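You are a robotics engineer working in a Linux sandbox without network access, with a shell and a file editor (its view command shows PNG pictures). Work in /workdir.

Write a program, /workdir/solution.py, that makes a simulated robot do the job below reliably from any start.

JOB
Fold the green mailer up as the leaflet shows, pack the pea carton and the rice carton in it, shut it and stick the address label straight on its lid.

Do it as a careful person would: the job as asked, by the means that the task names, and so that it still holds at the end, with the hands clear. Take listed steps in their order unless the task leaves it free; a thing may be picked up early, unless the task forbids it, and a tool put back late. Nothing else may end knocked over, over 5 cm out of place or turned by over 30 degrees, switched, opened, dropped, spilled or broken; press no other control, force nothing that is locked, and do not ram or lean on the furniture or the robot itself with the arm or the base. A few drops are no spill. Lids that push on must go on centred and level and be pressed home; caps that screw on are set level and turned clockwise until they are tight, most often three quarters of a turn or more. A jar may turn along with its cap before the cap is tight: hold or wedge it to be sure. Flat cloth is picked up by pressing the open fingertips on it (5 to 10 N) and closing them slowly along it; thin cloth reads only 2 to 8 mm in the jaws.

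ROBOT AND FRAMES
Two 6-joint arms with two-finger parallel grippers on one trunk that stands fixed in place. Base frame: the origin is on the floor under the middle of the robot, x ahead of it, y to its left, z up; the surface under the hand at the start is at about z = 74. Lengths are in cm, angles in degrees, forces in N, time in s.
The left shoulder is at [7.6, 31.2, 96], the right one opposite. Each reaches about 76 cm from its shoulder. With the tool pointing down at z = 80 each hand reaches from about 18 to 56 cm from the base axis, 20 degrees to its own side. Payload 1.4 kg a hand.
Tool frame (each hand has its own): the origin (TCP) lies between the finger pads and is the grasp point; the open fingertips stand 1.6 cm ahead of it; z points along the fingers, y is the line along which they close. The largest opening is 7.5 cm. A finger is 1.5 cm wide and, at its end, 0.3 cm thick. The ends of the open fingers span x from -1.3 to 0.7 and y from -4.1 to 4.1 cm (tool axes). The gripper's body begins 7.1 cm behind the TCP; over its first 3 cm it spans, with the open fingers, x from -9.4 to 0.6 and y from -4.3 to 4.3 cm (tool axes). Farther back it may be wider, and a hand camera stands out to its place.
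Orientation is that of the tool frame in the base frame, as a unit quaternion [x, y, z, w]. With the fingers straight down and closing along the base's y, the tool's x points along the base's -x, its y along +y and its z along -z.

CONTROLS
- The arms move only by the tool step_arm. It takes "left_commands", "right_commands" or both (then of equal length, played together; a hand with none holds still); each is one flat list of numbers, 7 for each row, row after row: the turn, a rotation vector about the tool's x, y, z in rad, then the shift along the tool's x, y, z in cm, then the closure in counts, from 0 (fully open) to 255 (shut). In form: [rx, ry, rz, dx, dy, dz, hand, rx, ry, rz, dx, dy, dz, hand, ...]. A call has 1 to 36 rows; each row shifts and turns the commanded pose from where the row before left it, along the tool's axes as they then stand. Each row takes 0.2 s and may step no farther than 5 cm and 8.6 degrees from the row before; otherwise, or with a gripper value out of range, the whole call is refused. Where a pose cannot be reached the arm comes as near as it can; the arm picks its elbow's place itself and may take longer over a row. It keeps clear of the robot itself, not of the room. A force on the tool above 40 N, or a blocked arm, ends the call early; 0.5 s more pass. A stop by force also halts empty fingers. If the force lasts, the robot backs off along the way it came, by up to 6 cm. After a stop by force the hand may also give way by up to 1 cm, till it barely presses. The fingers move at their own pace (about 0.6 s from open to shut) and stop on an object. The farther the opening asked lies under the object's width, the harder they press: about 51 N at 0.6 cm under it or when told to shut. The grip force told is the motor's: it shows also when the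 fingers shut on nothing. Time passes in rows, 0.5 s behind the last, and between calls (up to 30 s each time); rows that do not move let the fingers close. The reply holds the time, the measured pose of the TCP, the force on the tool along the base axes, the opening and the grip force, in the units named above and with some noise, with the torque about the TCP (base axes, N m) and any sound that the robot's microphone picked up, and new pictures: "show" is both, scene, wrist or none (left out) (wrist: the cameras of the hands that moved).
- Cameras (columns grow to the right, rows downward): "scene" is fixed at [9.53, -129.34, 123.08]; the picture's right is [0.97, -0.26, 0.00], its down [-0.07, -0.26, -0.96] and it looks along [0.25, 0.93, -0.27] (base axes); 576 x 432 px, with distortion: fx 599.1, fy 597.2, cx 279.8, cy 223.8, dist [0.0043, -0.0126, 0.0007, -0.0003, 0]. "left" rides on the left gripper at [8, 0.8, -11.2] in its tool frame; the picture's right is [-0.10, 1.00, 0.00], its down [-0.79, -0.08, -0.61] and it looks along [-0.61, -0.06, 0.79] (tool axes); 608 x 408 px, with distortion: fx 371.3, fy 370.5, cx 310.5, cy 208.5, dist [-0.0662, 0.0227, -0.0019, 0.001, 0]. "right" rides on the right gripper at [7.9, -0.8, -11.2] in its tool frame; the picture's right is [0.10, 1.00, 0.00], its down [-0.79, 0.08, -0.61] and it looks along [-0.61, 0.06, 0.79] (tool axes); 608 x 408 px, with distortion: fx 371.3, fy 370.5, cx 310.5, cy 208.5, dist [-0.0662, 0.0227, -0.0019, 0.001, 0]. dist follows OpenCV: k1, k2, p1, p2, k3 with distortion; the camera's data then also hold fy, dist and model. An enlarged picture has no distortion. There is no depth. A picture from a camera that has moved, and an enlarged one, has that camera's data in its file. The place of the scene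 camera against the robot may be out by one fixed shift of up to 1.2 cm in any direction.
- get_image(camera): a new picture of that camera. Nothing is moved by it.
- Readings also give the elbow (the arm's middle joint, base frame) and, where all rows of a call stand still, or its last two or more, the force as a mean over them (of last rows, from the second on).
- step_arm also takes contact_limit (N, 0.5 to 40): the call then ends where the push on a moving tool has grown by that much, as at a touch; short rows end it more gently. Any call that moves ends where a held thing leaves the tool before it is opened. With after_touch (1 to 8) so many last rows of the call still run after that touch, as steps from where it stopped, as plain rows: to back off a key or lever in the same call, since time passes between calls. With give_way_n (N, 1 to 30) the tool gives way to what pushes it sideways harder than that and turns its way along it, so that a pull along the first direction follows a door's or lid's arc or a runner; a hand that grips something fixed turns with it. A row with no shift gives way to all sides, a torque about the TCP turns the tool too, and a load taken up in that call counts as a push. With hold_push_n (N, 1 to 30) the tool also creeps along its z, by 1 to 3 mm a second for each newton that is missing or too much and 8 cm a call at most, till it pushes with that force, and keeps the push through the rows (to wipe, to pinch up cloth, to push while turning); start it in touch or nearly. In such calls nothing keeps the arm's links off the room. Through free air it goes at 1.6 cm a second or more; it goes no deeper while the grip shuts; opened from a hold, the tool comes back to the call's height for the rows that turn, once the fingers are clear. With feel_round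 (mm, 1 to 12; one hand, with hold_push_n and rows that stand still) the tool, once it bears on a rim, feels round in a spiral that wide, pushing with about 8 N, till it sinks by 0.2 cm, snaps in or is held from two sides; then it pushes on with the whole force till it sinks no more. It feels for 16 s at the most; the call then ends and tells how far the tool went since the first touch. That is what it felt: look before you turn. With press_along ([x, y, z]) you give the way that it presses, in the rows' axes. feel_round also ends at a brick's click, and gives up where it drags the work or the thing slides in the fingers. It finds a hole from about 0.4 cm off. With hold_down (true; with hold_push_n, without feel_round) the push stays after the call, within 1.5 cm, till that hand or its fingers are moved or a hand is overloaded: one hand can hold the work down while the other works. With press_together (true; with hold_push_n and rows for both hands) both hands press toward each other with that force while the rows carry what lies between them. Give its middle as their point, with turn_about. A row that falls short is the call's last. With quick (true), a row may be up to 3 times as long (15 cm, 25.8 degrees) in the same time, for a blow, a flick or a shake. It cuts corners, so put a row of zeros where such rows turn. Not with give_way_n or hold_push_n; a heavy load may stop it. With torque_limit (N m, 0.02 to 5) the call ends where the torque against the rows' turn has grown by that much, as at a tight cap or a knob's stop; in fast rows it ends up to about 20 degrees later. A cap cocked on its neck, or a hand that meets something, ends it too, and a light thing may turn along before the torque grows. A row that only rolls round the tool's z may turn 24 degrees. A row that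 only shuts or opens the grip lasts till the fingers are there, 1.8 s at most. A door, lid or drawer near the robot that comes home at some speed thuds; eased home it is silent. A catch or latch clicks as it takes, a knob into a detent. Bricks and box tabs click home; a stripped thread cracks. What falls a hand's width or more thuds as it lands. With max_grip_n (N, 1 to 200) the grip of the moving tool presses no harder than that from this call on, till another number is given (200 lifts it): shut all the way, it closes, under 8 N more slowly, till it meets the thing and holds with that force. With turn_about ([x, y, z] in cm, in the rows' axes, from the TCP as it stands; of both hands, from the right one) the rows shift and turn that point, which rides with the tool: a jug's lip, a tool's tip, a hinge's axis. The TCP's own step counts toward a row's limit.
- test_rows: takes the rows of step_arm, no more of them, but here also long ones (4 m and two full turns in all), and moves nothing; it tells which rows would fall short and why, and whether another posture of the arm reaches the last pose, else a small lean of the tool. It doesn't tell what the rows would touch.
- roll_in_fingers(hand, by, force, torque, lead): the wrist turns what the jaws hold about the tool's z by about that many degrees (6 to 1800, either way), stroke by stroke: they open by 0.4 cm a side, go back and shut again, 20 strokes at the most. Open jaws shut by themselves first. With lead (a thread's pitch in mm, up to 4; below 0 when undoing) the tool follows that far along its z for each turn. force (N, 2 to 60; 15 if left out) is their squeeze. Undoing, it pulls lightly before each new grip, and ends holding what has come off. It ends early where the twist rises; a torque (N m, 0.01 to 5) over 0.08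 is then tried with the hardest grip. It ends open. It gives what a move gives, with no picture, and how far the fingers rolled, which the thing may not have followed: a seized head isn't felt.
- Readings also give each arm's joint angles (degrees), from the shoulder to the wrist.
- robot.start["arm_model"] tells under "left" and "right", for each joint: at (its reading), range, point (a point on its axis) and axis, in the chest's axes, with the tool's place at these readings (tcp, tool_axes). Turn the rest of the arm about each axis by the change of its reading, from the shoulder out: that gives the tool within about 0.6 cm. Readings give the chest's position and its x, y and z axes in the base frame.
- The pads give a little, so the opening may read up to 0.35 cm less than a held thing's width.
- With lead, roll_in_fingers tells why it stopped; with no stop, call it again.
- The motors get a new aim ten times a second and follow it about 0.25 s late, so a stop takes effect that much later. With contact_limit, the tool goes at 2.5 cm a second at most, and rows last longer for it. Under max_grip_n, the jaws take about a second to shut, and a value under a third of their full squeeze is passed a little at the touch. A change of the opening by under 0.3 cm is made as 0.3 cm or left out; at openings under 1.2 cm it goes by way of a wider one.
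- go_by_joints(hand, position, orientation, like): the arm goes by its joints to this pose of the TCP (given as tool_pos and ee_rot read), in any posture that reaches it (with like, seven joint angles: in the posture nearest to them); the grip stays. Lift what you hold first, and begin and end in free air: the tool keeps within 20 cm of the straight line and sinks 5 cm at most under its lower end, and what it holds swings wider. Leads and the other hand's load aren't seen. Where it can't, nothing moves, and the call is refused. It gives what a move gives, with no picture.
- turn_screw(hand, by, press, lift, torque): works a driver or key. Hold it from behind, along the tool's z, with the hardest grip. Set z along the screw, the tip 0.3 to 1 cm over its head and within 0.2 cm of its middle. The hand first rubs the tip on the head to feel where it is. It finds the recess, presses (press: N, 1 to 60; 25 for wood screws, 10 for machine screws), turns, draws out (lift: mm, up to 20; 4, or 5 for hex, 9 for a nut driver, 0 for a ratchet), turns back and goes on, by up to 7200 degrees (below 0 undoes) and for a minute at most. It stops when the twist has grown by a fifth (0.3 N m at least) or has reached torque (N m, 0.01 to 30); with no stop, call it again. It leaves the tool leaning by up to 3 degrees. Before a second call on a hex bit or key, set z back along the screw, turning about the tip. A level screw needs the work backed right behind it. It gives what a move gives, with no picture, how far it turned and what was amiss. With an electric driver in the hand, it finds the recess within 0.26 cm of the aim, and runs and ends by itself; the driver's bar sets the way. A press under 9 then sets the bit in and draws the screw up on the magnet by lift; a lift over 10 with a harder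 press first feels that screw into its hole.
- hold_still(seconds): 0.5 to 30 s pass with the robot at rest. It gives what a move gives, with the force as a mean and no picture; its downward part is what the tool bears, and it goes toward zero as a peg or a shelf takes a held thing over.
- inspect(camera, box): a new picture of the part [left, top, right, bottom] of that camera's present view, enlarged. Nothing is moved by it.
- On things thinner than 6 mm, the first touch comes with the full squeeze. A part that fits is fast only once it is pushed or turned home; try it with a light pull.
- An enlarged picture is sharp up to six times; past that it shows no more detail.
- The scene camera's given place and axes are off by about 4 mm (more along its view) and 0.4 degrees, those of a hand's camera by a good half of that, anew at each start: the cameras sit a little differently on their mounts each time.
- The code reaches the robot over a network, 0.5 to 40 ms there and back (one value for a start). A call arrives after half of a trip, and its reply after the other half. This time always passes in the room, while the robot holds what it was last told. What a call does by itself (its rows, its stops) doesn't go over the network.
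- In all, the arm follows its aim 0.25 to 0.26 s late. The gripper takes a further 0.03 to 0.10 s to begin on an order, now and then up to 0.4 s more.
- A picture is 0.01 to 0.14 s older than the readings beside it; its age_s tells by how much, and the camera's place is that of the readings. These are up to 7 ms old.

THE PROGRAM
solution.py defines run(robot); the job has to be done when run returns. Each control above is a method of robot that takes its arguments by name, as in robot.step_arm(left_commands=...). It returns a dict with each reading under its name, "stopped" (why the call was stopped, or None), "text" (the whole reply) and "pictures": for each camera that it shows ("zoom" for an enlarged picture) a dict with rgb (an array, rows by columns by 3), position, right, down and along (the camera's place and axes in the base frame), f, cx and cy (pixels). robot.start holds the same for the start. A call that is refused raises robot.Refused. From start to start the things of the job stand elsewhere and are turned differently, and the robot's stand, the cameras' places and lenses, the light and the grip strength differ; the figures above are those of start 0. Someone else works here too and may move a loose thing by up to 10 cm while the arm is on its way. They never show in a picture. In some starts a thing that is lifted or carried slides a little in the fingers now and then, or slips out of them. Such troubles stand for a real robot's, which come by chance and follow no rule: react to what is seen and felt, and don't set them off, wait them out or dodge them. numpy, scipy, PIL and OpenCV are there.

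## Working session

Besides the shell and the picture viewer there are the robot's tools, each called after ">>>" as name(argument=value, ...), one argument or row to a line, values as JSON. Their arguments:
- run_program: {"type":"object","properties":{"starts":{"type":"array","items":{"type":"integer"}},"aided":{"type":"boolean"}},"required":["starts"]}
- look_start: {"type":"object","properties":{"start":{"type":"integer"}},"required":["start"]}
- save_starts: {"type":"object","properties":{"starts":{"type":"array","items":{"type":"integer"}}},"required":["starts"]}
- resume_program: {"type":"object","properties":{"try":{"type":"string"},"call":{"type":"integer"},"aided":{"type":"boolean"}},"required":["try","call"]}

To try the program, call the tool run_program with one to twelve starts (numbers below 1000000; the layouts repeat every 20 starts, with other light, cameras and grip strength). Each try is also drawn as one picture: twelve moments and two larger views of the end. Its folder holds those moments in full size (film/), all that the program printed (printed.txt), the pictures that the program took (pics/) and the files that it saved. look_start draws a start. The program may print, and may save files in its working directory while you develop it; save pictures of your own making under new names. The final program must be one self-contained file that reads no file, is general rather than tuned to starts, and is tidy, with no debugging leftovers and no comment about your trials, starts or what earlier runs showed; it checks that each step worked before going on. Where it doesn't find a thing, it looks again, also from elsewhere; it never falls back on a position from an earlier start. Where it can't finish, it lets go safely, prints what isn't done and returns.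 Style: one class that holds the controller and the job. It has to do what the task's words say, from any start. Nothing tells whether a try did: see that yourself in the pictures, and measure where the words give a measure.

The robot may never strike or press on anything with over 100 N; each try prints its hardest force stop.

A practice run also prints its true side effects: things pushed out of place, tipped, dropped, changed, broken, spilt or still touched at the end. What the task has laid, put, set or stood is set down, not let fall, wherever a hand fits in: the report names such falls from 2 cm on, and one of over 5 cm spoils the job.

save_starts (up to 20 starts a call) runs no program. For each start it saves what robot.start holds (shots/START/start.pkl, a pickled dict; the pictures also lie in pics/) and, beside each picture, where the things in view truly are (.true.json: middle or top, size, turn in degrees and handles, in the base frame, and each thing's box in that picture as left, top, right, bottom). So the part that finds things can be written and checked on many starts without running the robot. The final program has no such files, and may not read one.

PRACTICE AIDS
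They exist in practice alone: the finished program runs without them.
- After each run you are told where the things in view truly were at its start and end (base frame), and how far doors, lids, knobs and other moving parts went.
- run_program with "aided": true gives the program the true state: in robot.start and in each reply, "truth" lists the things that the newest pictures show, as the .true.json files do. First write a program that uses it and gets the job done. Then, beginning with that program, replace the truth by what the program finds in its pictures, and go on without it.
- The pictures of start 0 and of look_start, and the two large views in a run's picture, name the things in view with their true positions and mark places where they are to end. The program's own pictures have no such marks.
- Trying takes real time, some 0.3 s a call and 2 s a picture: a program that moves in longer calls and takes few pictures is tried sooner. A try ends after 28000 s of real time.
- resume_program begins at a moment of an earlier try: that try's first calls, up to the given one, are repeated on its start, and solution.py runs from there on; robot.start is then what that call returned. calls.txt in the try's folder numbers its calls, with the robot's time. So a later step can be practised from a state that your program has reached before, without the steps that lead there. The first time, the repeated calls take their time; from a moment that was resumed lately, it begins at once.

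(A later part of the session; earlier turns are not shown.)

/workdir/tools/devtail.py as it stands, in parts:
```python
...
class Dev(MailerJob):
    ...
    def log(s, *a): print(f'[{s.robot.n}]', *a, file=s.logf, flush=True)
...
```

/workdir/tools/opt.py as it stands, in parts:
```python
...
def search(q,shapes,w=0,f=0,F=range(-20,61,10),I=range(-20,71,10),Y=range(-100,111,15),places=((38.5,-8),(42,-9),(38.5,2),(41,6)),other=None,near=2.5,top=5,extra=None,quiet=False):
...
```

```bash
cd /workdir; cat src/e_pack.py | sed -n 150,483p
```

```text
        squeezed = 0.7 < self.width() < 2.4
        self.wait(2)
        # The fingertip leaves close to the crease, since its pad would drag the wing open again by the edge.
        self.move([wing(150, 0.1, 2, 2.8), wing(130, 0.4, 1, 2.4), wing(110, 0.8, 0, 2.2), wing(92, 1.5, 0, 2.2),
                   wing(90, 1.9, 0, 2.2, 2.5, 2), wing(90, 1.9, 0, 2.2, 6, 2)], grip=200)
        self.move(other=self.rise(self.other))
        self.look(**{hand + ' wing': 90 if squeezed else 55})
        self.see_wings()
        return self.mailer[hand + ' wing'] > 83

    def crease_flap(self, attempt):
        """Pinch the tuck flap from the side and fold it forward, leaning the lid back meanwhile."""
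        self.use_nearer_hand()
        self.loose = {'flap': (0, 80), 'lid': (-20, 20)}

        def flap(angle, opening=90.0, width=0.0, out=0.0, rows=2, inward=0.0, back=0.0):
            point = self.on_lid(opening, 12 + 2.8 * cosd(angle), 2.8 * sind(angle), -6.2 - out)
            force = inward * vec(cosd(opening), 0, -sind(opening)) + back * vec(sind(opening), 0, cosd(opening))
            return via(point, ry(opening - angle - 90) @ lean(0, 50, 90), width, rows=rows, force=force)

        start, rest = max(0.0, self.mailer.get('flap', 0)), self.opening()
        self.hold_carton([via((2, -22, 21), lean(0, 45, 90), 5)])
        self.move([flap(start, rest, 5, 10), flap(start, rest, 5, 4), flap(start, rest, 5, rows=3),
                   flap(start, rows=4), flap(start)])
        pinched = self.width() > 0.1
        if pinched:
            self.move([flap(start + part * (108 - start), 90 + 30 * part, inward=2, back=5 * min(1, 0.3 + 2 * part))
                       for part in np.linspace(0.15, 1, 6)])
            self.wait(3)
            self.move([flap(88, 108, back=1.5), flap(68, 94), flap(54, 86)])
            start = 54
        self.move([flap(start, 88, 3, rows=4), flap(start, 88, 3, 6)])
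        self.move(other=self.rise(self.other))
        self.look(flap=start)
        return pinched and self.mailer['flap'] > 25

    def hold_side(self, work):
        """The other hand holds the box down by a side wall, clear of the lid; give the way on which it leaves."""
        holding = lean(0, 58)
        way = [via((-5, -16, 16), holding), via((-5, -12.5, 9), holding)]
        self.move(work, way)
        self.press(self.other, (-5, -9.2, LID_TOP), holding, 10, 2)
        return [via((-5, -9.2, LID_TOP + 0.3), holding, rows=3)] + way[::-1]

    def pull_box(self):
        """Slide a packed box back into reach, by the carton with which that also turns it straight."""
        x = max(40.5, self.edge + 7.5)
        self.use('right' if self.mailer['yaw'] < 0 else 'left')
        self.hold_carton([ASIDE])
        end = self.tip(self.other) + self.local(self.other, self.origin + (x - self.mailer['x'], 0, 0))
        self.move(other=[via(end, HOLDING, rows=12, force=(-6, 0, -10))])
        self.move(other=self.rise(self.other))
        self.look(x=x)

    def lift_lid(self):
        """Hook a lid that has sprung half open under its flap and lean it far back."""
        self.use_nearer_hand()
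        start = max(90 - self.mailer['lid'], 25)

        def under(opening, ahead=3.5):
            forward = np.interp(opening, (40, 110), (68, 50))
            return via(self.on_lid(opening, 12, ahead, 0), lean(forward, 40, 90), rows=2)

        self.loose = {'lid': (-20, 90), 'flap': (0, 100)}
        leaving = self.hold_side([via((-10, -14, 19), lean(35, 40, 90))])
        self.move([via(self.on_lid(start, 12, 4, 0) + (-8, -4, 2), lean(55, 55, 90)), under(start, 4)]
                  + [under(opening) for opening in np.linspace(start, 125, 7)[1:]])
        self.wait(5)
        self.move([under(opening) for opening in (105, 85, 65, 50)]
                  + [via(self.on_lid(50, 12, 4, 0) + (-7, -7, 1), lean(55, 55, 90)),
                     via((-10, -18, 19), lean(25, 30, 90))])
        self.move(other=leaving)
        self.look(lid=0, flap=50)

    def carry_lid(self):
        """Astride the lid's ridge, bend the flap under and carry the lid down; give the opening that is left.

        Each step starts from where the fingers have got to, so that the ridge keeps its depth in the jaws.
        """
        def astride(opening, angle, inward=0.0, closing=0.0, wider=0.0, above=0.0):
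            forward, ahead = np.clip(56 - opening, 0, 36), 3.1 * sind(angle) - 0.15 * cosd(angle)
            point = self.on_lid(opening, 12 + 3.1 * cosd(angle) + 0.15 * sind(angle) + above, ahead, -2)
            force = inward * vec(cosd(opening), 0, -sind(opening)) - closing * vec(sind(opening), 0, cosd(opening))
            return via(point, lean(forward, 36, 90), (ahead + 0.15) / sind(opening + forward) + wider, 1, 3, force)

        def measured():
            """The lid's opening and the flap's angle, as the two fingertips give them."""
            place, axes = self.pose(self.work)
            front, rear = sorted((self.local(self.work, place + axes @ vec(0, side * self.width() / 2, 1.6))
                                  - self.on_lid(0, 0, 0, 0) for side in (1, -1)), key=lambda tip: tip[0])
            opening = np.degrees(np.arctan2(rear[2], -rear[0])) - 1
            ahead, _, along = ry(90 - opening) @ front * (-1, 1, 1)
            return opening, np.degrees(np.arctan2(ahead, along - 12)) - 3

        def from_hinge():
            """How far the front fingertip is from the lid's hinge, and the opening that goes with its place."""
            u, _, z = self.tip() - self.on_lid(0, 0, 0, 0)
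            return np.hypot(u, z), np.degrees(np.arctan2(z, -u)) + 15

        start = max(self.opening(), 45)
        leaving = self.hold_side([via((0, -14, 25), lean(5, 40, 90), 5)])
        for _ in range(3):
            firm = self.flap_firmness
            self.move([astride(start, 55, wider=2.4, above=3.5), astride(start, 55, wider=2.4),
                       astride(start, 75, 3 * firm, wider=1.7), astride(start, 92, 5 * firm, wider=1.2),
                       astride(start - 2, 104, 6 * firm, wider=0.9)])
            for inward in firm * vec(7.5, 9, 11):
                radius, opening = from_hinge()
                if radius > 11.85:
                    self.move([astride(opening, 110, inward, -0.27 * inward, wider=0.3)])
            if from_hinge()[0] > 10.3:
                break
            # The finger has slid past the flap's edge, and the flap needs less of a push from now on.
            self.flap_firmness = max(0.6 * firm, 0.36)
            self.move(self.rise(self.work, 21, 3.5, self.width() + 0.8))
        else:
            return start
        (opening, angle), inward = measured(), 5.5 * firm
        # A hinge that was folded before gives way by itself and needs no push at first.
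        closing = np.interp(start - opening, (2, 12), (2, -1))
        for step in range(14):
            before, goal = opening, min(108 + 4 * step, 116)
            self.move([astride(max(opening - 11, 13), goal, inward, closing)])
            opening, angle = measured()
            wedged = self.reading[self.work + '_grasp_force'] > 1.3
            if opening < 16.5 or start > 80 and step and 45 < opening < 60 and not wedged:
                break
            closing = np.clip(closing + 0.2 * (min(9, before - 14) - before + opening),
                              np.interp(opening, (40, 60), (1, -1.5)), 5.5)
            inward = np.clip(inward + 0.12 * (goal - angle), 0, np.interp(opening, (20, 60), (3.5, 7)))
            if opening < 47:
                # From here on the box is not held, and a harder push would slide it away.
                inward = min(inward, (1.8 + closing * sind(opening)) / cosd(opening))
                if leaving:
                    self.move([astride(opening, goal, inward, closing)], leaving)
                    leaving = []
        return opening

    def shut_lid(self, attempt):
        """Tuck the lid in with one hand and press it home with the other."""
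        if (14 if self.mailer['flap'] < 35 else 36) <= self.mailer['lid'] < 66:
            self.lift_lid()
        if attempt and self.mailer['lid'] < 14:
            unfolded = self.mailer['flap'] < 35
            if self.mailer['x'] > 43.5:
                self.pull_box()
            self.see_wings()
            for hand in HANDS:
                if self.mailer[hand + ' wing'] < 83:
                    self.fold_wing(hand, attempt)
            if not unfolded:
                self.mailer['flap'] = 52
            if unfolded or self.flap_firmness == 1:
                self.crease_flap(attempt)
        self.use_nearer_hand()
        self.loose = {'lid': (0, 90), 'flap': (0, 100)}
        pressing = lean(5, 36, 90)
        tucked = self.mailer['lid'] >= 66 or self.carry_lid() < 21
        if tucked:
            self.move(other=[via((-2, -13, 15), pressing), via((-2.5, -6.3, 11), pressing),
                             via((-2.5, -6.3, 7.5), pressing, rows=4, force=(0, 0, -2))])
        self.move(self.rise(self.work, 12 if tucked else 22, 3.5, self.width() + 0.8) + [ASIDE])
        for _ in range(3 * bool(tucked)):
            # The push is eased first, so that a flap that stands on the cartons springs forward to the front wall.
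            self.move(other=[via((-2.5, -6.3, z), pressing, rows=rows, force=(0, 0, -force))
                             for z, rows, force in ((8.6, 3, 0), (8.6, 3, 0), (LID_TOP, 7, 15), (LID_TOP, 4, 15))])
            if self.tip(self.other)[2] < 6.1:
                break
        self.move(other=self.rise(self.other))
        self.look(lid=90 if tucked else 30, flap=90 if tucked else 70)
        return self.mailer['lid'] > 80

    # ------------------------------------------------------------------ label

    def label_grip(self, v):
        """How the hand gets under the label's loose end without meeting its own arm: its lean and where it dips."""
        choices = []
        dips = [(inward, (-5.3, v)) for inward in (27, 18, 9, 0)] + [(inward, BESIDE) for inward in (27, 36, 45)]
        for forward in (45, 40, 35, 30):
            for inward, dip in dips:
                axes = lean(forward, inward, -90)
                way = [via(vec(*point) - (0.7, 0, 0), axes, 4, -1) for point in ((*dip, 8), (*dip, -2), (-2, v, -2))]
                way += [via((-1.7, v, 1), turn(TWIST_AXIS, -17) @ axes), via((-2.7, v, 8), axes)]
                misses = [self.shortfall('right', point)[0] for point in way]
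                cost = 10 * np.max(np.multiply(misses, (0.3, 1, 0, 1, 0.3))) - 0.15 * forward + 0.5 * (dip == BESIDE)
                choices.append((cost + np.interp(inward, (0, 27, 45), (1.35, 0, 2.5)), (forward, inward, dip), way))
        choices.sort(key=lambda choice: choice[0])
        for _, grip, way in choices:
            if self.is_free('right', way):
                return grip
        raise RuntimeError('the label is too near to the arm')

    def peel_label(self, attempt):
        """Pinch the label's loose end and twist it off the feeder.

        Gives the pinch's v, the hand's forward and inward lean and the label's origin in the tool, or None.
        """
        v, label = (-2.2, -3.3)[attempt % 2], self.find('label')
        self.set_frame(label, label['z'])
        forward, inward, dip = self.label_grip(v)
        axes, back = lean(forward, inward, -90), vec(-sind(forward), 0, cosd(forward))
        low = -1.4 * cosd(forward) / sind(forward)
        width = min((1.4 - low) / sind(forward), 7.5)
        self.move([via((*dip, 8), axes, width, -1), via((*dip, 2), axes, width, -1, 4)])
        seen = self.see_thing([self.view('right')], 'label', label) or (label if attempt > 1 else None)
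        if not seen or np.hypot(seen['x'] - label['x'], seen['y'] - label['y']) > 2:
            self.move([via((*dip, 10), axes, width, -1)])
            return None
        self.set_frame(seen, seen['z'])
        self.move([via((*dip, low), axes, width, -1, 2), via((-1.95, v, low), axes, width, -1, 3),
                   via((-1.75, v, 1), axes, width - 1, -1, 4), via(1.4 * back + (0, v, 0), axes, 0.6, rows=5),
                   via(1.2 * back + (0, v, 0), axes, 0.6, rows=2, force=-back)])
        point = self.tip()
        self.move([via(point, axes, 0.6, rows=2), via(point, axes, rows=7)])
        point, (tcp, tool) = self.tip(), self.pose('right')
        for twist in (-11, -17, -24, 19):
            self.move([via(point + (0, 0, 0.3), turn(TWIST_AXIS, twist) @ axes, rows=5) for _ in range(2)]
                      + [via(point + (0, 0, 1.8), axes, rows=rows) for rows in (5, 2)])
            if self.tip()[2] - point[2] > 1.2:
                self.move([via(point + (-1, 0, 8), axes)])
                return v, forward, inward, tool.T @ (self.origin - tcp)
            self.move([via(point, axes, rows=3)])
        self.move([via(point, axes, 2, rows=4), via(point + 4 * back, axes, 2, rows=3), via((*dip, 10), axes, 2)])
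        return None

    def label_in_hand(self, origin):
        """The state of the carried label, or None if it isn't there."""
        views, (tcp, tool) = [self.view('left'), self.view('scene')], self.pose('right')
        x, y, z = tcp + tool @ origin - (0, 0, TABLE)
        guesses = [dict(x=x, y=y, z=z, yaw=self.mailer['yaw'] - 4, pitch=pitch, roll=-7 * (pitch > 0), bend=35 - pitch)
                   for pitch in range(-50, 61, 10)]
        guesses.sort(key=lambda guess: self.cover(views, 'label', guess) @ (-1, 1))
        free = dict(x=0.5, y=0.7, z=0.5, yaw=4, pitch=10, roll=4, bend=10)
        state = max((self.fit(views, 'label', guess, free) for guess in guesses[:3]), key=lambda fitted: fitted[2])[0]
        return state if self.cover(views[:1], 'label', state)[0] > 20 else None

    def stick_label(self, attempt):
        """Lay the label on the lid, far edge first, and press it on with the other hand."""
        self.use('right')
        self.loose = {'lid': (60, 90)}
        self.move([via((-3, -26, 19), lean(10, 0, 20), 7.5)], [ASIDE])
        self.peeled = self.peeled or self.peel_label(attempt)
        self.set_frame(self.mailer)
        if not self.peeled:
            return False
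        v, forward, inward, origin = self.peeled
        hinge = vec(-1.4, -2, LID_TOP)
        # A hand that leans far to the side is kept steeper, so that its wrist clears the feeder.
        flattest = max(forward + 13 - max(inward - 27, 0), 38)
        forward = min(range(flattest, 35, -5), key=lambda angle: -0.05 * angle + sum(
            self.shortfall('right', via(hinge + (-1, v, z), lean(angle, inward, -90)))[0] for z in (0.5, 8)))
        axes, back = lean(forward, inward, -90), vec(-sind(forward), 0, cosd(forward))
        self.move([via(hinge + (-1, -12, 11), lean(min(forward, 45), inward, -90)),
                   via(hinge + (-1, v, 8), axes, rows=6)], [via((1, -12, 25), lean(0, 27, 85), 7.5)])
        label = self.label_in_hand(origin)
        if label is None:
            self.peeled = None
            self.move([via(hinge + (-1, -14, 12), lean(30, inward, -90))], [ASIDE])
            return False
        straighten = rx(-np.clip(label['roll'], -8, 8)) @ rz(self.mailer['yaw'] + 0.5 - label['yaw'])
        grip = straighten @ (self.tip() - self.local('right', vec(label['x'], label['y'], TABLE + label['z'])))
        axes = straighten @ axes

        def laid(angle, above=0.0, force=0.0):
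            point = hinge + grip + vec(6.15 * (1 - cosd(angle)), 0, 6.15 * sind(angle) + above)
            return via(point, axes, rows=3, force=(0, 0, -force))

        def dab(u, v, axes):
            return [via((u, v, LID_TOP + up), axes, rows=rows, force=(0, 0, -force)) for up, rows, force in (
                (2, 1, 0), (0, 2, 0), (0, 3, 8), (0, 2, 8), (0, 2, 0), (2, 1, 0))]

        pitch, pressing = max(label['pitch'], 0), lean(0, 42, 90)
        self.move([laid(pitch, 1.5)] + [laid(angle, 0.1) for angle in np.linspace(pitch, 0, 4)] + [laid(0, force=1)],
                  [via((3, -8, 15), pressing)])
        self.move(other=[via((1.8, 2, 12.5), pressing)]
                  + [point for spot in ((1.8, 2), (3.4, 2), (0.6, -1.4)) for point in dab(*spot, pressing)])
        self.press(self.other, (0.8, 2, LID_TOP), pressing, 10, 2)
        point = self.tip()
        self.move([via(point, axes, 1, rows=4), via(point + 4.5 * back, axes, 1, rows=5),
                   via((-10, -12, 15), lean(40, inward, -90), 1), via((-6, -24, 18), lean(15, 16, 0), 7.5), ASIDE])
        self.move(other=self.rise(self.other, 8))
        for spots in (((3.2, -1.4), (3.2, 5.4), (0.2, 5.4)), ((-3, 5.4), (-3, 2), (-3, -1.4))):
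            self.move(other=[point for spot in spots for point in dab(*spot, lean(8, 25, 90))])
        self.move(other=self.rise(self.other))
        self.look()
        x, y, _ = self.origin + self.axes @ hinge
        stuck = self.see_thing([self.view(hand) for hand in HANDS], 'label',
                               dict(x=x, y=y, z=LID_TOP, yaw=self.mailer['yaw']))
        if stuck and abs(stuck['yaw'] - self.mailer['yaw']) > 10:
            print('The label is stuck on, but not straight.')
        return stuck is not None

    # ------------------------------------------------------------------ the job

    def steps(self):
        """What isn't done if the step fails, the step with its arguments, and how often it is tried."""
        return [('the blank does not lie ready', self.place_blank, (), 5),
                ('the front wall is not raised', self.raise_front, (), 3),
                ('the front wall does not stand', self.fold_front, (), 3),
                ('the back wall does not stand', self.fold_back, (), 3),
                ('the right ears are not folded in', self.fold_ears, ('right',), 3),
                ('the left ears are not folded in', self.fold_ears, ('left',), 3),
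                ('the left side is not locked', self.fold_side, ('left',), 5),
                ('the right side is not locked', self.fold_side, ('right',), 5),
                ('the pea carton is not packed', self.pack, ('pea', 3.9), 5),
                ('the rice carton is not packed', self.pack, ('rice', -3.9), 5),
                ('the lid wings are not creased', self.crease_wings, (), 3),
                ('the right lid wing is not folded', self.fold_wing, ('right',), 3),
                ('the left lid wing is not folded', self.fold_wing, ('left',), 3),
                ('the tuck flap is not folded', self.crease_flap, (), 3),
                ('the lid is not shut', self.shut_lid, (), 6),
                ('the label is not stuck on', self.stick_label, (), 4)]

    def succeeds(self, step, arguments, attempt):
        """Try a step once; after a stop, get clear and see where the mailer is."""
        try:
            return step(*arguments, attempt)
        except (RuntimeError, self.robot.Refused):
            self.retreat()
            self.look()
            return False

    def run(self):
        undone = 'the things of the job are not found'
        try:
            self.survey()
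            for undone, step, arguments, tries in self.steps():
                if not any(self.succeeds(step, arguments, attempt) for attempt in range(tries)):
                    raise RuntimeError('the step failed each time')
        except (RuntimeError, ValueError, self.robot.Refused) as reason:
            self.retreat()
            print(f'Not finished: {undone} ({reason}); the steps after that are not done.')
```

```bash
cd /workdir; cat tools/lg.sh; for r in 249 253; do echo == $r; grep -n "shut_lid\|FAILED\|STEP" runs/121_start$r/log.txt | tail -20 | cut -c1-200; done
```

```text
#!/bin/bash
# lg.sh run from to : log lines of calls from..to
awk -v a=$2 -v b=$3 '{n=substr($1,2)+0} n>=a && n<=b' /workdir/runs/$1/log.txt | sed 's/  */ /g; s/\[ /[/g; s/\. / /g; s/\.\]/]/g; s/ w0.00g[0-9]*//g; s/(the readings.*//' | cut -c1-${4:-210}
== 249
228:[266] STEP 10 crease_wings 0 t 566.0 real 1240
237:[275] STEP 11 fold_wing r 0 t 591.3 real 1299
250:[289] STEP 12 fold_wing l 0 t 621.8 real 1346
263:[304] STEP 13 crease_flap 0 t 652.4 real 1398
275:[317] STEP 14 shut_lid 0 t 680.4 real 1449
293:[335]   shut_lid L[-3.1 -6.9  7.1] d[-0.6 -0.6 -0.4] F[2 1 5] w0.00g45 a2 
294:[336]   shut_lid R[ -4.  -25.1  17. ] d[-0.  -0.1  0. ] F[-5  2 -1] w7.50g0 a0 >> tf=67
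295:[337]   shut_lid L[-3.  -7.   6.1] d[-0.5 -0.7  0.5] F[-3 -3 22] w0.00g45 a2 >> tf=38 lid=87
296:[338]   shut_lid L[-3.2 -6.8 12.7] d[-0.2  0.2  0. ] F[-2 -2 -2] w0.00g45 a1 >> tf=59 lid=53
299:[343] FAILED shut_lid fw=91 bw=91 lid=53 tf=59 lbe=90 lfe=90 lw=90 lt=90 li=89 lG=90 rbe=90? rfe=90? rw=90 rt=90 ri=89? rG=92 | 43.3 -7.6 5
300:[343] STEP 14 shut_lid 1 t 728.5 real 1556
328:[378]   shut_lid R[ -3.8 -24.9  17.2] d[0.2 0.1 0.2] F[ 5 -2  1] w7.50g0 a0 >> tf=74 lid=6
329:[379]   shut_lid L[-5.1 -9.1 13.3] d[-0.1  0.2  0.2] F[ 3  1 -3] w0.00g46 a1 
332:[383] FAILED shut_lid fw=90? bw=91? lid=6? tf=74 lbe=90? lfe=90 lw=90 lt=90 li=89 lG=90 rbe=90? rfe=90 rw=90 rt=90 ri=89 rG=92 | 43.3 -7.7 5
333:[383] STEP 14 shut_lid 2 t 823.5 real 1748
362:[415]   shut_lid L[-2.9 -6.5  7.8] d[-0.4 -0.2  0.3] F[ 0 -2  6] w0.00g46 a1 
363:[416]   shut_lid R[ -3.8 -25.   17. ] d[ 0.2 -0.   0. ] F[-4  1 -1] w7.50g0 a0 
364:[417]   shut_lid L[-3.6 -7.3  5.4] d[-1.1 -1.  -0.2] F[-3 -3 20] w0.00g45 a4 >> x=43.8 y=-7.4 tf=88 lid=91
365:[418]   shut_lid L[-3.9 -7.  12.6] d[-0.3  0.3 -0.1] F[ 0  0 -4] w0.00g45 a1 
368:[422] DONE shut_lid fw=89 bw=91 lid=91 tf=89 lbe=90 lfe=90 lw=90 lt=90 li=90 lG=90 rbe=90? rfe=90? rw=90 rt=90 ri=89 rG=92 | 43.8 -7.4 6
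== 253
193:[226] STEP 8 pack p 0 t 520.4 real 1178
211:[247] STEP 9 pack r 0 t 557.9 real 1238
229:[267] STEP 10 crease_wings 0 t 587.6 real 1288
238:[276] STEP 11 fold_wing r 0 t 612.5 real 1338
251:[290] STEP 12 fold_wing l 0 t 643.1 real 1391
264:[304] STEP 13 crease_flap 0 t 673.1 real 1440
276:[317] STEP 14 shut_lid 0 t 701.5 real 1494
287:[328]   shut_lid L[ -3.7 -25.   16.9] d[ 0.3 -0.  -0.1] F[4 2 0] w7.49g0 a0 >> lid=27 tf=58
288:[329]   shut_lid R[-4.9 -9.1 13.4] d[0.  0.1 0.2] F[ 0  1 -2] w0.00g44 a1 
291:[333] FAILED shut_lid fw=90? bw=91? lid=27 tf=58 lbe=90? lfe=90 lw=90 lt=87 li=92? lG=92 rbe=90? rfe=90? rw=90 rt=88 ri=91 rG=91 | 44.8 -5.2 -12
292:[333] STEP 14 shut_lid 1 t 732.6 real 1559
314:[354]   shut_lid R[ -4.  -25.   16.9] d[ 0.  -0.  -0.1] F[-3  0 -1] w7.49g0 a0 >> x=47.8 lid=41 tf=65
315:[355]   shut_lid L[ -4.6 -16.   17.5] d[ 0.1 -0.1  0.1] F[ 3 -1 -2] w0.00g45 a0 
318:[361] FAILED shut_lid fw=90? bw=91? lid=41 tf=65 lbe=90? lfe=90 lw=90 lt=87 li=92 lG=92 rbe=90? rfe=90? rw=90 rt=88 ri=91 rG=91 | 47.8 -5.5 -11
319:[361] STEP 14 shut_lid 2 t 778.0 real 1656
362:[412]   shut_lid L[-2.6 -6.5  7.6] d[-0.1 -0.2  0.1] F[-2 -2  5] w0.00g45 a1 
363:[413]   shut_lid R[ -4.2 -25.1  16.9] d[-0.2 -0.1 -0.1] F[-2  2 -1] w7.50g0 a0 >> tf=117
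364:[414]   shut_lid L[-3.5 -7.2  5.2] d[-1.  -0.9 -0.4] F[-1 -2 22] w0.00g45 a4 >> lid=91 tf=89
365:[415]   shut_lid L[-3.5 -7.  12.8] d[0.1 0.2 0.1] F[-1 -1 -3] w0.00g45 a1 
368:[419] DONE shut_lid fw=89 bw=91 lid=91 tf=89 lbe=90 lfe=90 lw=90 lt=87 li=92 lG=92 rbe=90? rfe=90? rw=90 rt=88 ri=91 rG=91 | 42.6 -5.1 -1
```

```bash
cd /workdir; tools/lg.sh 121_start249 318 383 170; echo; tools/lg.sh 121_start253 318 362 170
```

```text
[318] hold_side L[-4.9 -12.6 9.1] d[0.1 -0.1 0.1] F[0 -1 2] a0 R[0.1 -14 25.1] d[0.1 -0 0.1] F[-3 1 -2] w4.99g0 a0 >> yaw=2 tf=55 pea [40.3, -11.0, 75.7]-179.0/0
[319] hold_side.press L[-4.9 -9.2 7.9] d[0.1 0 0.3] F[-2 -1 2] a0 
[320] hold_side.press L[-4.8 -9.3 5.4] d[0.2 -0.1 -0.2] F[1 0 12] a1 
[321] carry_lid R[2.3 -1.9 16.4] d[-0.4 0.1 -0.3] F[4 1 5] w4.11g0 a2 >> tf=114 lid=4
[322] carry_lid R[0.7 -1.9 15.6] d[-0.5 0.1 -0.3] F[3 1 5] w3.21g2 a2 >> lid=11
[323] carry_lid R[0.2 -1.9 14.4] d[1.3 0.1 0.2] F[2 0 6] w3.28g2 a3 >> tf=127
[324] carry_lid R[-0.2 -1.9 13.9] d[1.2 0.1 0.3] F[2 0 4] w3.28g2 a3 >> lid=18
[325] carry_lid R[-0.8 -1.9 13.4] d[1.1 0.1 0.2] F[2 0 6] w3.41g4 a3 
[326] carry_lid R[-1.5 -1.9 12.9] d[0.9 0.1 0.3] F[5 0 7] w3.41g4 a2 >> lid=26
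[327] carry_lid R[-3.2 -2 11.4] d[-0.2 -0 -0.4] F[5 2 4] w3.41g4 a1 >> lid=42
[328] carry_lid L[-5 -16.2 16.2] d[-0 -0.2 0.2] F[0 1 -1] a1 R[-3.5 -2 10.9] d[-0.2 0 -0.4] F[3 -2 3] w3.41g4 a1 
[329] carry_lid R[-1.9 -2.6 10 ] d[2.4 -0.6 0.7] F[-1 0 2] w3.48g3 a5 >> x=41.9 y=-7.8 lid=47 pea [42.1, -11.4, 75.7]-177.0/0 rice[41.5, -3.7, 75.7]-177.0/0
[330] carry_lid R[-4.8 -2.5 9.1] d[-0.9 -0.5 -1.1] F[-2 0 3] w3.45g5 a3 >> x=40.5 tf=116 lid=60 pea [40.7, -11.4, 75.7]-179.0/0 rice[40.4, -3.7, 75.7]-179.0/0
[331] carry_lid R[-2.5 -2.7 7.5] d[2.5 -0.7 1.3] F[1 0 5] w3.70g1 a6 >> x=43.4 yaw=6 tf=104 lid=64 pea [43.8, -11.3, 75.7]-174.0/0 rice[42.9, -3.6, 75.7]-174.0/0
[332] carry_lid R[-3.4 -2.8 7.7] d[1.4 -0.8 0.2] F[1 1 -1] w3.63g1 a4 >> tf=87
[333] carry_lid R[-4.2 -2.8 6.5] d[0.8 -0.8 -0.2] F[4 0 1] w3.63g0 a3 >> tf=76 lid=74
[334] carry_lid R[-4.6 -2.9 4.8] d[0.4 -0.9 -0.4] F[-2 -1 4] w3.92g0 a3 >> tf=72 lid=82
[335] shut_lid L[-3.1 -6.9 7.1] d[-0.6 -0.6 -0.4] F[2 1 5] a2 
[336] shut_lid R[-4 -25.1 17 ] d[-0 -0.1 0 ] F[-5 2 -1] w7.50g0 a0 >> tf=67
[337] shut_lid L[-3 -7 6.1] d[-0.5 -0.7 0.5] F[-3 -3 22] a2 >> tf=38 lid=87
[338] shut_lid L[-3.2 -6.8 12.7] d[-0.2 0.2 0 ] F[-2 -2 -2] a1 >> tf=59 lid=53
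[339] park.both L[-2.9 -19.1 19.6] d[0.1 -0.1 0.6] F[-4 -3 -2] w7.50g0 a0 R[-2.8 -19 19 ] d[0.2 -0 0 ] F[-4 -2 -2] w7.50g0 a0 
[343] LOOK True err 0.15 -0.13 0.5 lid=55 tf=56 b=0 || true fw=91 bw=91 lid=53 tf=59 lbe=90 lfe=90 lw=90 lt=90 li=89 lG=90 rbe=90? rfe=90? rw=90 rt=90 ri=89? rG=92 | 43.3
[343] FAILED shut_lid fw=91 bw=91 lid=53 tf=59 lbe=90 lfe=90 lw=90 lt=90 li=89 lG=90 rbe=90? rfe=90? rw=90 rt=90 ri=89? rG=92 | 43.3 -7.6 5
[343] STEP 14 shut_lid 1 t 728.5 real 1556
[344] hold_side L[-5.2 -12.5 9.1] d[-0.2 0 0.1] F[0 -2 1] a0 R[-9.9 -13.9 19.2] d[0.1 0.1 0.2] F[1 0 1] a1 
[345] hold_side.press L[-4.9 -9.1 7.7] d[0.1 0.1 0.1] F[-4 -3 2] a0 
[346] hold_side.press L[-4.8 -9.2 5.4] d[0.2 -0 -0.2] F[1 0 11] a1 
[348] lift_lid R[10.1 0.1 17.4] d[-0.1 0.1 0 ] F[-6 -1 0] a0 >> lid=-24
[350] lift_lid R[-10 -17.9 19 ] d[-0 0.1 -0 ] F[-6 2 -2] a0 >> lid=-5
[351] lift_lid L[-4.7 -16 16.1] d[0.3 0 0.1] F[0 1 -3] a0 
[352] park.both L[-3 -18.9 18.9] d[0 0.1 -0.1] F[3 3 1] w7.50g0 a0 R[-2.9 -18.8 19.1] d[0.1 0.2 0.1] F[-5 -1 -3] w7.50g0 a0 
[355] LOOK True err 0.17 -0.20 0.5 lid=-5 tf=46 b=0 || true fw=91? bw=89? lid=-5? tf=60 lbe=90? lfe=90 lw=90 lt=90 li=89 lG=91 rbe=90 rfe=90 rw=90 rt=90 ri=89 rG=92 | 43.
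[356] see_wings L[-3.9 -25 17 ] d[0.1 0 -0 ] F[2 2 1] w7.50g0 a0 R[-4 -2.1 23 ] d[0 -0.1 -0 ] F[-3 -2 -1] w7.50g0 a0 
[357] LOOK True err 0.27 0.23 -2.9 lid=0 lG=94 rG=96 b=0 || true fw=91 bw=89? lid=-5 tf=60 lbe=90? lfe=90 lw=90 lt=90 li=89 lG=91 rbe=90? rfe=90 rw=90? rt=90 ri=89? rG=92
[358] see_wings R[-4.9 -14.9 21 ] d[0.1 0.1 0 ] F[4 1 1] w7.50g0 a0 
[359] hold_carton L[-3.1 -6.2 12.8] d[-0.1 -0 -0.2] F[-5 -6 0] a0 R[2.1 -22 21.1] d[0.1 -0 0.1] F[-4 1 -2] w5.02g0 a5 
[360] hold_carton.press L[-1.9 -3.3 5 ] d[0.1 0.1 -0.1] F[1 0 2] a0 
[361] hold_carton.press L[-2.2 -3.5 3.3] d[-0.2 -0.1 0.2] F[-1 -1 18] a0 
[362] crease_flap R[4.3 -5.9 19.7] d[0.3 0.3 0.5] F[-1 -1 0] w0.20g59 a2 
[363] crease_flap R[9.7 -6 16.1] d[0.3 0.2 -0.4] F[-4 2 4] w0.18g59 a1 >> tf=112 lid=-34
[365] crease_flap R[3.4 -6.1 19.4] d[0.4 0.1 0.5] F[0 1 -3] w0.18g59 a2 >> tf=61 lid=-1
[366] crease_flap R[3.5 -12.2 19.3] d[0.1 0 0.2] F[0 1 -2] w2.99g0 a0 
[367] crease_flap L[-2.1 -3.4 12.4] d[0 -0 -0.2] F[-1 -2 -2] a0 
[368] park.both L[-2.9 -19.1 19 ] d[0.1 -0.1 -0 ] F[-2 0 -2] w7.50g0 a0 R[-2.8 -18.8 19.1] d[0.2 0.2 0.1] F[-4 -1 -2] w7.50g0 a0 
[371] LOOK True err 0.23 -0.02 0.5 tf=41 lid=-1 b=0 || true fw=90? bw=89? tf=61 lbe=90 lfe=90 lw=90 lt=90 li=89 lG=90 rbe=90? rfe=90 rw=90 rt=90 ri=89 rG=92 | 43.3 -7.7 5
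[372] hold_side L[-5.1 -12.5 9 ] d[-0.1 0 -0 ] F[1 -1 2] a0 R[0.2 -14 25 ] d[0.2 0 0 ] F[-3 1 -2] w4.91g0 a0 
[373] hold_side.press L[-4.9 -9.2 7.7] d[0.1 0 0.1] F[-4 -2 2] a0 
[374] hold_side.press L[-5 -9.3 5.4] d[0 -0.1 -0.2] F[-2 0 12] a0 
[375] carry_lid R[1.7 -2.1 15.7] d[-1 -0.1 -1 ] F[2 0 4] w4.03g1 a3 >> tf=122 lid=11
[376] carry_lid R[-0.7 -2.1 14.5] d[-1.2 -0.1 -1.1] F[7 1 3] w3.28g2 a4 >> lid=24
[377] carry_lid R[-1.7 -2.1 12.8] d[0.8 -0.1 -0.1] F[-1 1 2] w3.59g1 a1 >> tf=126 lid=32
[378] shut_lid R[-3.8 -24.9 17.2] d[0.2 0.1 0.2] F[5 -2 1] w7.50g0 a0 >> tf=74 lid=6
[379] shut_lid L[-5.1 -9.1 13.3] d[-0.1 0.2 0.2] F[3 1 -3] a1 
[380] park.both L[-3.1 -18.9 18.9] d[-0.1 0.1 -0.1] F[1 0 0] w7.48g0 a0 R[-2.9 -18.9 19.1] d[0.1 0.1 0.1] F[-5 -1 -2] w7.50g0 a0 
[383] LOOK True err 0.11 -0.13 0.5 lid=8 tf=23 b=0 || true fw=90? bw=91? lid=6? tf=74 lbe=90? lfe=90 lw=90 lt=90 li=89 lG=90 rbe=90? rfe=90 rw=90 rt=90 ri=89 rG=92 | 43.3
[383] FAILED shut_lid fw=90? bw=91? lid=6? tf=74 lbe=90? lfe=90 lw=90 lt=90 li=89 lG=90 rbe=90? rfe=90 rw=90 rt=90 ri=89 rG=92 | 43.3 -7.7 5
[383] STEP 14 shut_lid 2 t 823.5 real 1748

[318] hold_side L[0.4 -14 25 ] d[0.4 0 0 ] F[-5 0 -2] w5.01g0 a0 R[-5.1 -12.6 8.7] d[-0.1 -0.1 -0.3] F[1 -2 1] a0 >> x=42.5 tf=54
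[319] hold_side.press R[-5 -9.3 7.5] d[-0 -0.1 -0.1] F[1 0 2] a0 
[320] hold_side.press R[-5.1 -9.3 5.3] d[-0.1 -0.1 -0.3] F[-1 1 11] a0 
[321] carry_lid L[2.7 -2.1 17.5] d[0 -0.1 0.7] F[0 -1 8] w4.00g1 a0 >> lid=10 tf=81
[322] carry_lid L[3.5 -2.3 17.5] d[0.5 -0.3 1 ] F[-1 -1 12] w3.43g0 a1 >> tf=86
[323] carry_lid L[4.7 -2.2 17.6] d[1 -0.2 0.9] F[-9 -5 11] w3.42g0 a2 >> lid=3 tf=91
[324] carry_lid L[5.7 -2.3 17.5] d[1 -0.3 0.7] F[-6 -4 11] w3.42g0 a2 >> tf=97
[325] carry_lid L[1.8 -2.1 17.2] d[-1.8 -0.1 0.4] F[6 1 10] w3.13g1 a4 >> lid=15 tf=84
[326] carry_lid L[-1.7 -2.3 14.9] d[-1.7 -0.3 -0.1] F[1 2 9] w3.16g3 a4 >> lid=36
[327] carry_lid L[-1.4 -1.8 12.1] d[1.5 0.2 0.1] F[1 3 3] w3.48g1 a2 >> x=44.8 y=-5.2 yaw=-12 lid=56 tf=73 pea [44.1, -8.9, 75.7]166.0/0 rice[45.8, -1.2, 75.7]167.0/0
[328] shut_lid L[-3.7 -25 16.9] d[0.3 -0 -0.1] F[4 2 0] w7.49g0 a0 >> lid=27 tf=58
[329] shut_lid R[-4.9 -9.1 13.4] d[0 0.1 0.2] F[0 1 -2] a1 
[330] park.both L[-2.7 -18.9 19 ] d[0.3 0.1 -0 ] F[-1 -1 -1] w7.49g0 a0 R[-2.9 -18.9 19 ] d[0.1 0.1 -0 ] F[6 2 2] w7.50g0 a0 
[333] LOOK True err -0.03 0.01 -0.2 lid=28 tf=58 b=0 || true fw=90? bw=91? lid=27 tf=58 lbe=90? lfe=90 lw=90 lt=87 li=92? lG=92 rbe=90? rfe=90? rw=90 rt=88 ri=91 rG=91 | 
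[333] FAILED shut_lid fw=90? bw=91? lid=27 tf=58 lbe=90? lfe=90 lw=90 lt=87 li=92? lG=92 rbe=90? rfe=90? rw=90 rt=88 ri=91 rG=91 | 44.8 -5.2 -12
[333] STEP 14 shut_lid 1 t 732.6 real 1559
[334] hold_side L[-4.7 -12.6 8.9] d[0.3 -0.1 -0.1] F[-2 0 2] a0 R[0.2 -14 25.3] d[0.2 0 0.3] F[1 2 -2] w4.90g0 a1 
[335] hold_side.press L[-4.6 -9.4 7.7] d[0.4 -0.2 0.1] F[-1 0 2] a1 
[336] hold_side.press L[-4.9 -9.3 5.4] d[0.1 -0.1 -0.2] F[2 -1 10] a0 
[337] carry_lid R[-2.4 -2 13.2] d[-0.2 -0 -0.5] F[-2 1 6] w4.65g2 a1 >> lid=36 tf=106
[338] carry_lid R[-3.3 -2.1 11.7] d[-0.1 -0.1 -0.6] F[4 4 4] w3.72g4 a0 >> lid=45 tf=113
[339] carry_lid R[-4.3 -2.1 9.6] d[0.1 -0.1 -0 ] F[1 2 2] w3.69g1 a1 >> lid=56
[340] carry_lid L[-4.7 -16 15.9] d[0.3 0 -0.1] F[4 -1 -2] a1 R[-4.5 -2 9.6] d[-0.1 -0 -0.1] F[-1 1 2] w3.71g3 a0 
[341] STOP stopped in row 3 (right hand): the held thing left the tool; the commanded pose is now the measured one
[342] move R[-4.2 -2.1 7.7] d[0.6 -0.1 0.1] F[-2 1 4] w3.46g3 a1 >> x=46.1 lid=66 tf=104 pea [45.4, -9.3, 75.7]167.0/0 rice[47.0, -1.5, 75.7]168.0/0
[342] carry_lid R[-4.2 -2.1 7.7] d[0.6 -0.1 0.1] F[-2 1 4] w3.46g3 a1 
[343] carry_lid R[-3.6 -1.6 7.2] d[1.4 0.4 1.4] F[-2 -2 6] w3.87g1 a4 >> x=47.4 yaw=-10 tf=97 pea [46.6, -9.2, 75.7]168.0/0 rice[48.1, -1.4, 75.7]169.0/0
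[344] carry_lid R[-3.7 -1.5 7.3] d[1.2 0.5 0.9] F[2 0 4] w3.64g3 a3 
[345] carry_lid R[-3.8 -1.5 7.2] d[1.2 0.5 1 ] F[1 -2 9] w3.67g4 a3 
[346] carry_lid R[-3.8 -1.6 7.1] d[1.1 0.4 1.1] F[2 -2 10] w3.67g5 a4 
[347] carry_lid R[-3.9 -1.5 7.1] d[1.1 0.5 1.2] F[0 -3 10] w3.67g5 a4 
[348] carry_lid R[-3.9 -1.5 7.1] d[1.1 0.5 1.2] F[0 -2 9] w3.67g5 a4 
[349] carry_lid R[-3.9 -1.5 7.1] d[1.1 0.5 1.2] F[1 -3 9] w3.67g6 a4 
[350] carry_lid R[-3.9 -1.5 7.1] d[1.1 0.5 1.2] F[0 -3 9] w3.68g5 a4 
[351] carry_lid R[-3.9 -1.5 7.1] d[1.1 0.5 1.2] F[1 -3 10] w3.68g5 a4 
[352] carry_lid R[-3.9 -1.5 7.1] d[1.1 0.5 1.2] F[1 -3 9] w3.68g5 a4 
[353] carry_lid R[-3.9 -1.5 7.1] d[1.1 0.5 1.2] F[0 -2 10] w3.68g5 a4 
[354] shut_lid R[-4 -25 16.9] d[0 -0 -0.1] F[-3 0 -1] w7.49g0 a0 >> x=47.8 lid=41 tf=65
[355] shut_lid L[-4.6 -16 17.5] d[0.1 -0.1 0.1] F[3 -1 -2] a0 
[356] park.both L[-2.8 -19.1 18.9] d[0.2 -0.1 -0.1] F[7 2 2] w7.50g0 a0 R[-2.9 -18.9 18.9] d[0.1 0.1 -0.1] F[-2 -2 0] w7.49g0 a0 
[361] LOOK True err 0.07 0.04 0.5 lid=43 tf=62 b=0 || true fw=90? bw=91? lid=41 tf=65 lbe=90? lfe=90 lw=90 lt=87 li=92 lG=92 rbe=90? rfe=90? rw=90 rt=88 ri=91 rG=91 | 47.
[361] FAILED shut_lid fw=90? bw=91? lid=41 tf=65 lbe=90? lfe=90 lw=90 lt=87 li=92 lG=92 rbe=90? rfe=90? rw=90 rt=88 ri=91 rG=91 | 47.8 -5.5 -11
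[361] STEP 14 shut_lid 2 t 778.0 real 1656
[362] hold_side L[-4.9 -12.3 9 ] d[0.1 0.2 -0 ] F[3 -1 2] a0 R[-9.9 -13.9 19.2] d[0.1 0.1 0.2] F[2 1 1] a0 
```

```bash
cd /workdir; python3 - <<'E'
import glob,re
out=[]
for f in sorted(glob.glob('runs/1[012]*/log.txt')):
    L=open(f).read().split('\n')
    for i,l in enumerate(L):
        if ('DONE crease_flap' in l or 'FAILED crease_flap' in l) and 'LOOK' in L[i-1]:
            m=re.search(r'tf=(-?\d+).*\|\|.*tf=(-?\d+)',L[i-1])
            if m: out.append((int(m[1]),int(m[2]),f.split('/')[1],'FAILED' in l))
print(len(out)); out.sort(); print(out[:15]); print(out[-5:])
E
sed -n '/def look/,/def see_wings/p' src/c_vis.py | head -80
```

```text
60
[(38, 53, '117_start161', False), (42, 54, '112_start138', False), (43, 55, '101_start115', False), (46, 54, '112_start125', False), (50, 53, '120_start215', False), (50, 55, '112_start129', False), (51, 54, '112_start132', False), (53, 54, '117_start174', False), (53, 54, '120_start222', False), (53, 54, '120_start231', False), (53, 54, '120_start232', False), (53, 54, '121_start253', False), (53, 55, '101_start103', False), (53, 57, '120_start252', False), (54, 52, '115_start156', False)]
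[(62, 58, '101_start118', False), (66, 56, '112_start134', False), (70, 54, '115_start146', False), (80, 55, '101_start117', False), (80, 55, '117_start177', False)]
    def look(self, **expected):
        """Park the hands and measure the mailer, with the creases that the present step may have changed.

        Where it isn't seen, look again from higher up. A blank that has rocked back is tipped down again.
        Gives the views.
        """
        self.mailer.update(expected)
        self.park()
        for higher in (None, via((-8, -16, 26), lean(0, 0, 20), 7.5), via((2, -22, 28), lean(10, 0, 60), 7.5), None):
            if higher:
                self.both([higher, dict(higher, rows=3)])
            views = [self.view(camera) for camera in SLOT]
            if not self.see_mailer(views, self.loose, *((21, 60) if higher else ())):
                continue
            if self.mailer['base'] < 5:
                return views
            pressing = lean(10, 20, 80)
            self.move(right=[via((1.5, -18.5, 9), pressing), via((1.5, -18.5, 0.3), pressing, rows=12),
                             via((1.5, -18.5, 0.3), pressing, rows=3, force=(0, 0, -3)),
                             via((1.5, -18.5, 3), pressing, rows=4)])
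            self.park()
        raise RuntimeError('the mailer is not to be seen')

    def glance(self):
        """Measure the mailer from where the hands are; keep its last pose if it is hidden."""
        self.see_mailer([self.view(self.work), self.view('scene')], {}, 3, 6)

    def see_thing(self, views, kind, guess, strict=False):
        """A carton or the label near the guess, or None. It has to show plainly where the guess may be anything."""
        for view in views:
            # Glare pales the wood and shadow greys the label, so the limits follow what the view shows there.
            mask = self.silhouette(view, self.faces(kind, guess))
            ring = cv2.dilate(mask, np.ones((41, 41))) > mask
            if kind == 'pea' and mask.any() and ring.any():
                middle = (np.median(view['warmth'][mask > 0]) + np.median(view['warmth'][ring])) / 2
                view.update(pale=np.clip(middle, 0.1, 0.155), maps={})
            elif kind == 'label' and mask.any():
                view.update(bright=np.clip(0.68 * np.median(view['light'][mask > 0]), 0.8, 1.1), maps={})
        state, doubt, agreeing = self.fit(views, kind, guess, dict(x=3, y=3, yaw=15, z=0.1))
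        coloured, missing = self.cover(views, kind, state)
        sharp = max(doubt['x'], doubt['y']) < 0.5
        plain = agreeing >= 28 and coloured > 20 and missing < 0.25 * coloured
        likely = agreeing >= 18 and coloured > 15 and missing < 0.8 * coloured or agreeing >= 42 and coloured > 10
        return state if (plain and sharp if strict else plain or likely and sharp) else None

    def look_down_at(self, hand, x, y, z):
        """A view from this hand of a place on the table. The arm keeps away from the table's ends."""
        choices = []
        for yaw in range(0, 91, 30):
            self.set_frame(dict(x=x, y=y, yaw=yaw if hand == 'left' else -yaw))
            for back in (4.5, 9, 15):
                point = self.in_base(hand, via((-back, 0, 19.5 + z), lean(1.2 * (back - 4.5)), 7.5))
                miss, joints = self.shortfall(hand, point)
                choices.append((miss + 0.005 * yaw + 0.1 * back + max(0, 0.9 - joints[2]) * 3
                                + 0.3 * max(0, abs(point['place'][1]) - 42), point))
        point = min(choices, key=lambda choice: choice[0])[1]
        self.move(**{hand: [point, dict(point, rows=4)]})
        return self.view(hand)

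    def find(self, kind):
        """Look for a carton or the label: where it was last seen, then all over its side of the table."""
        hand, side, z = ('right', -1, FEEDER_TOP) if kind == 'label' else ('left', 1, 0.9 + CARTON[2] / 2)
        places = [(self.edge + ahead, side * y) for ahead, y in ((15, 38), (27, 34), (7, 36), (18, 50), (20, 20))]
        places[:0] = [(self.found[name]['x'], self.found[name]['y']) for name in (kind, 'pea' * (kind == 'rice'))
                      if name in self.found]
        for x, y in places:
            for _ in range(2):
                view = self.look_down_at(hand, x, y, z)
                patches = self.patches(view, kind, z)
                for patch in patches:
                    state = self.see_thing([view], kind, patch, True)
                    if state:
                        self.found[kind] = state
                        return state
                if not patches:
                    break
                x, y = patches[0]['x'], np.clip(patches[0]['y'], -56, 52)
        raise RuntimeError(f'the {kind} is not to be seen')

    def find_table_edge(self, views):
```

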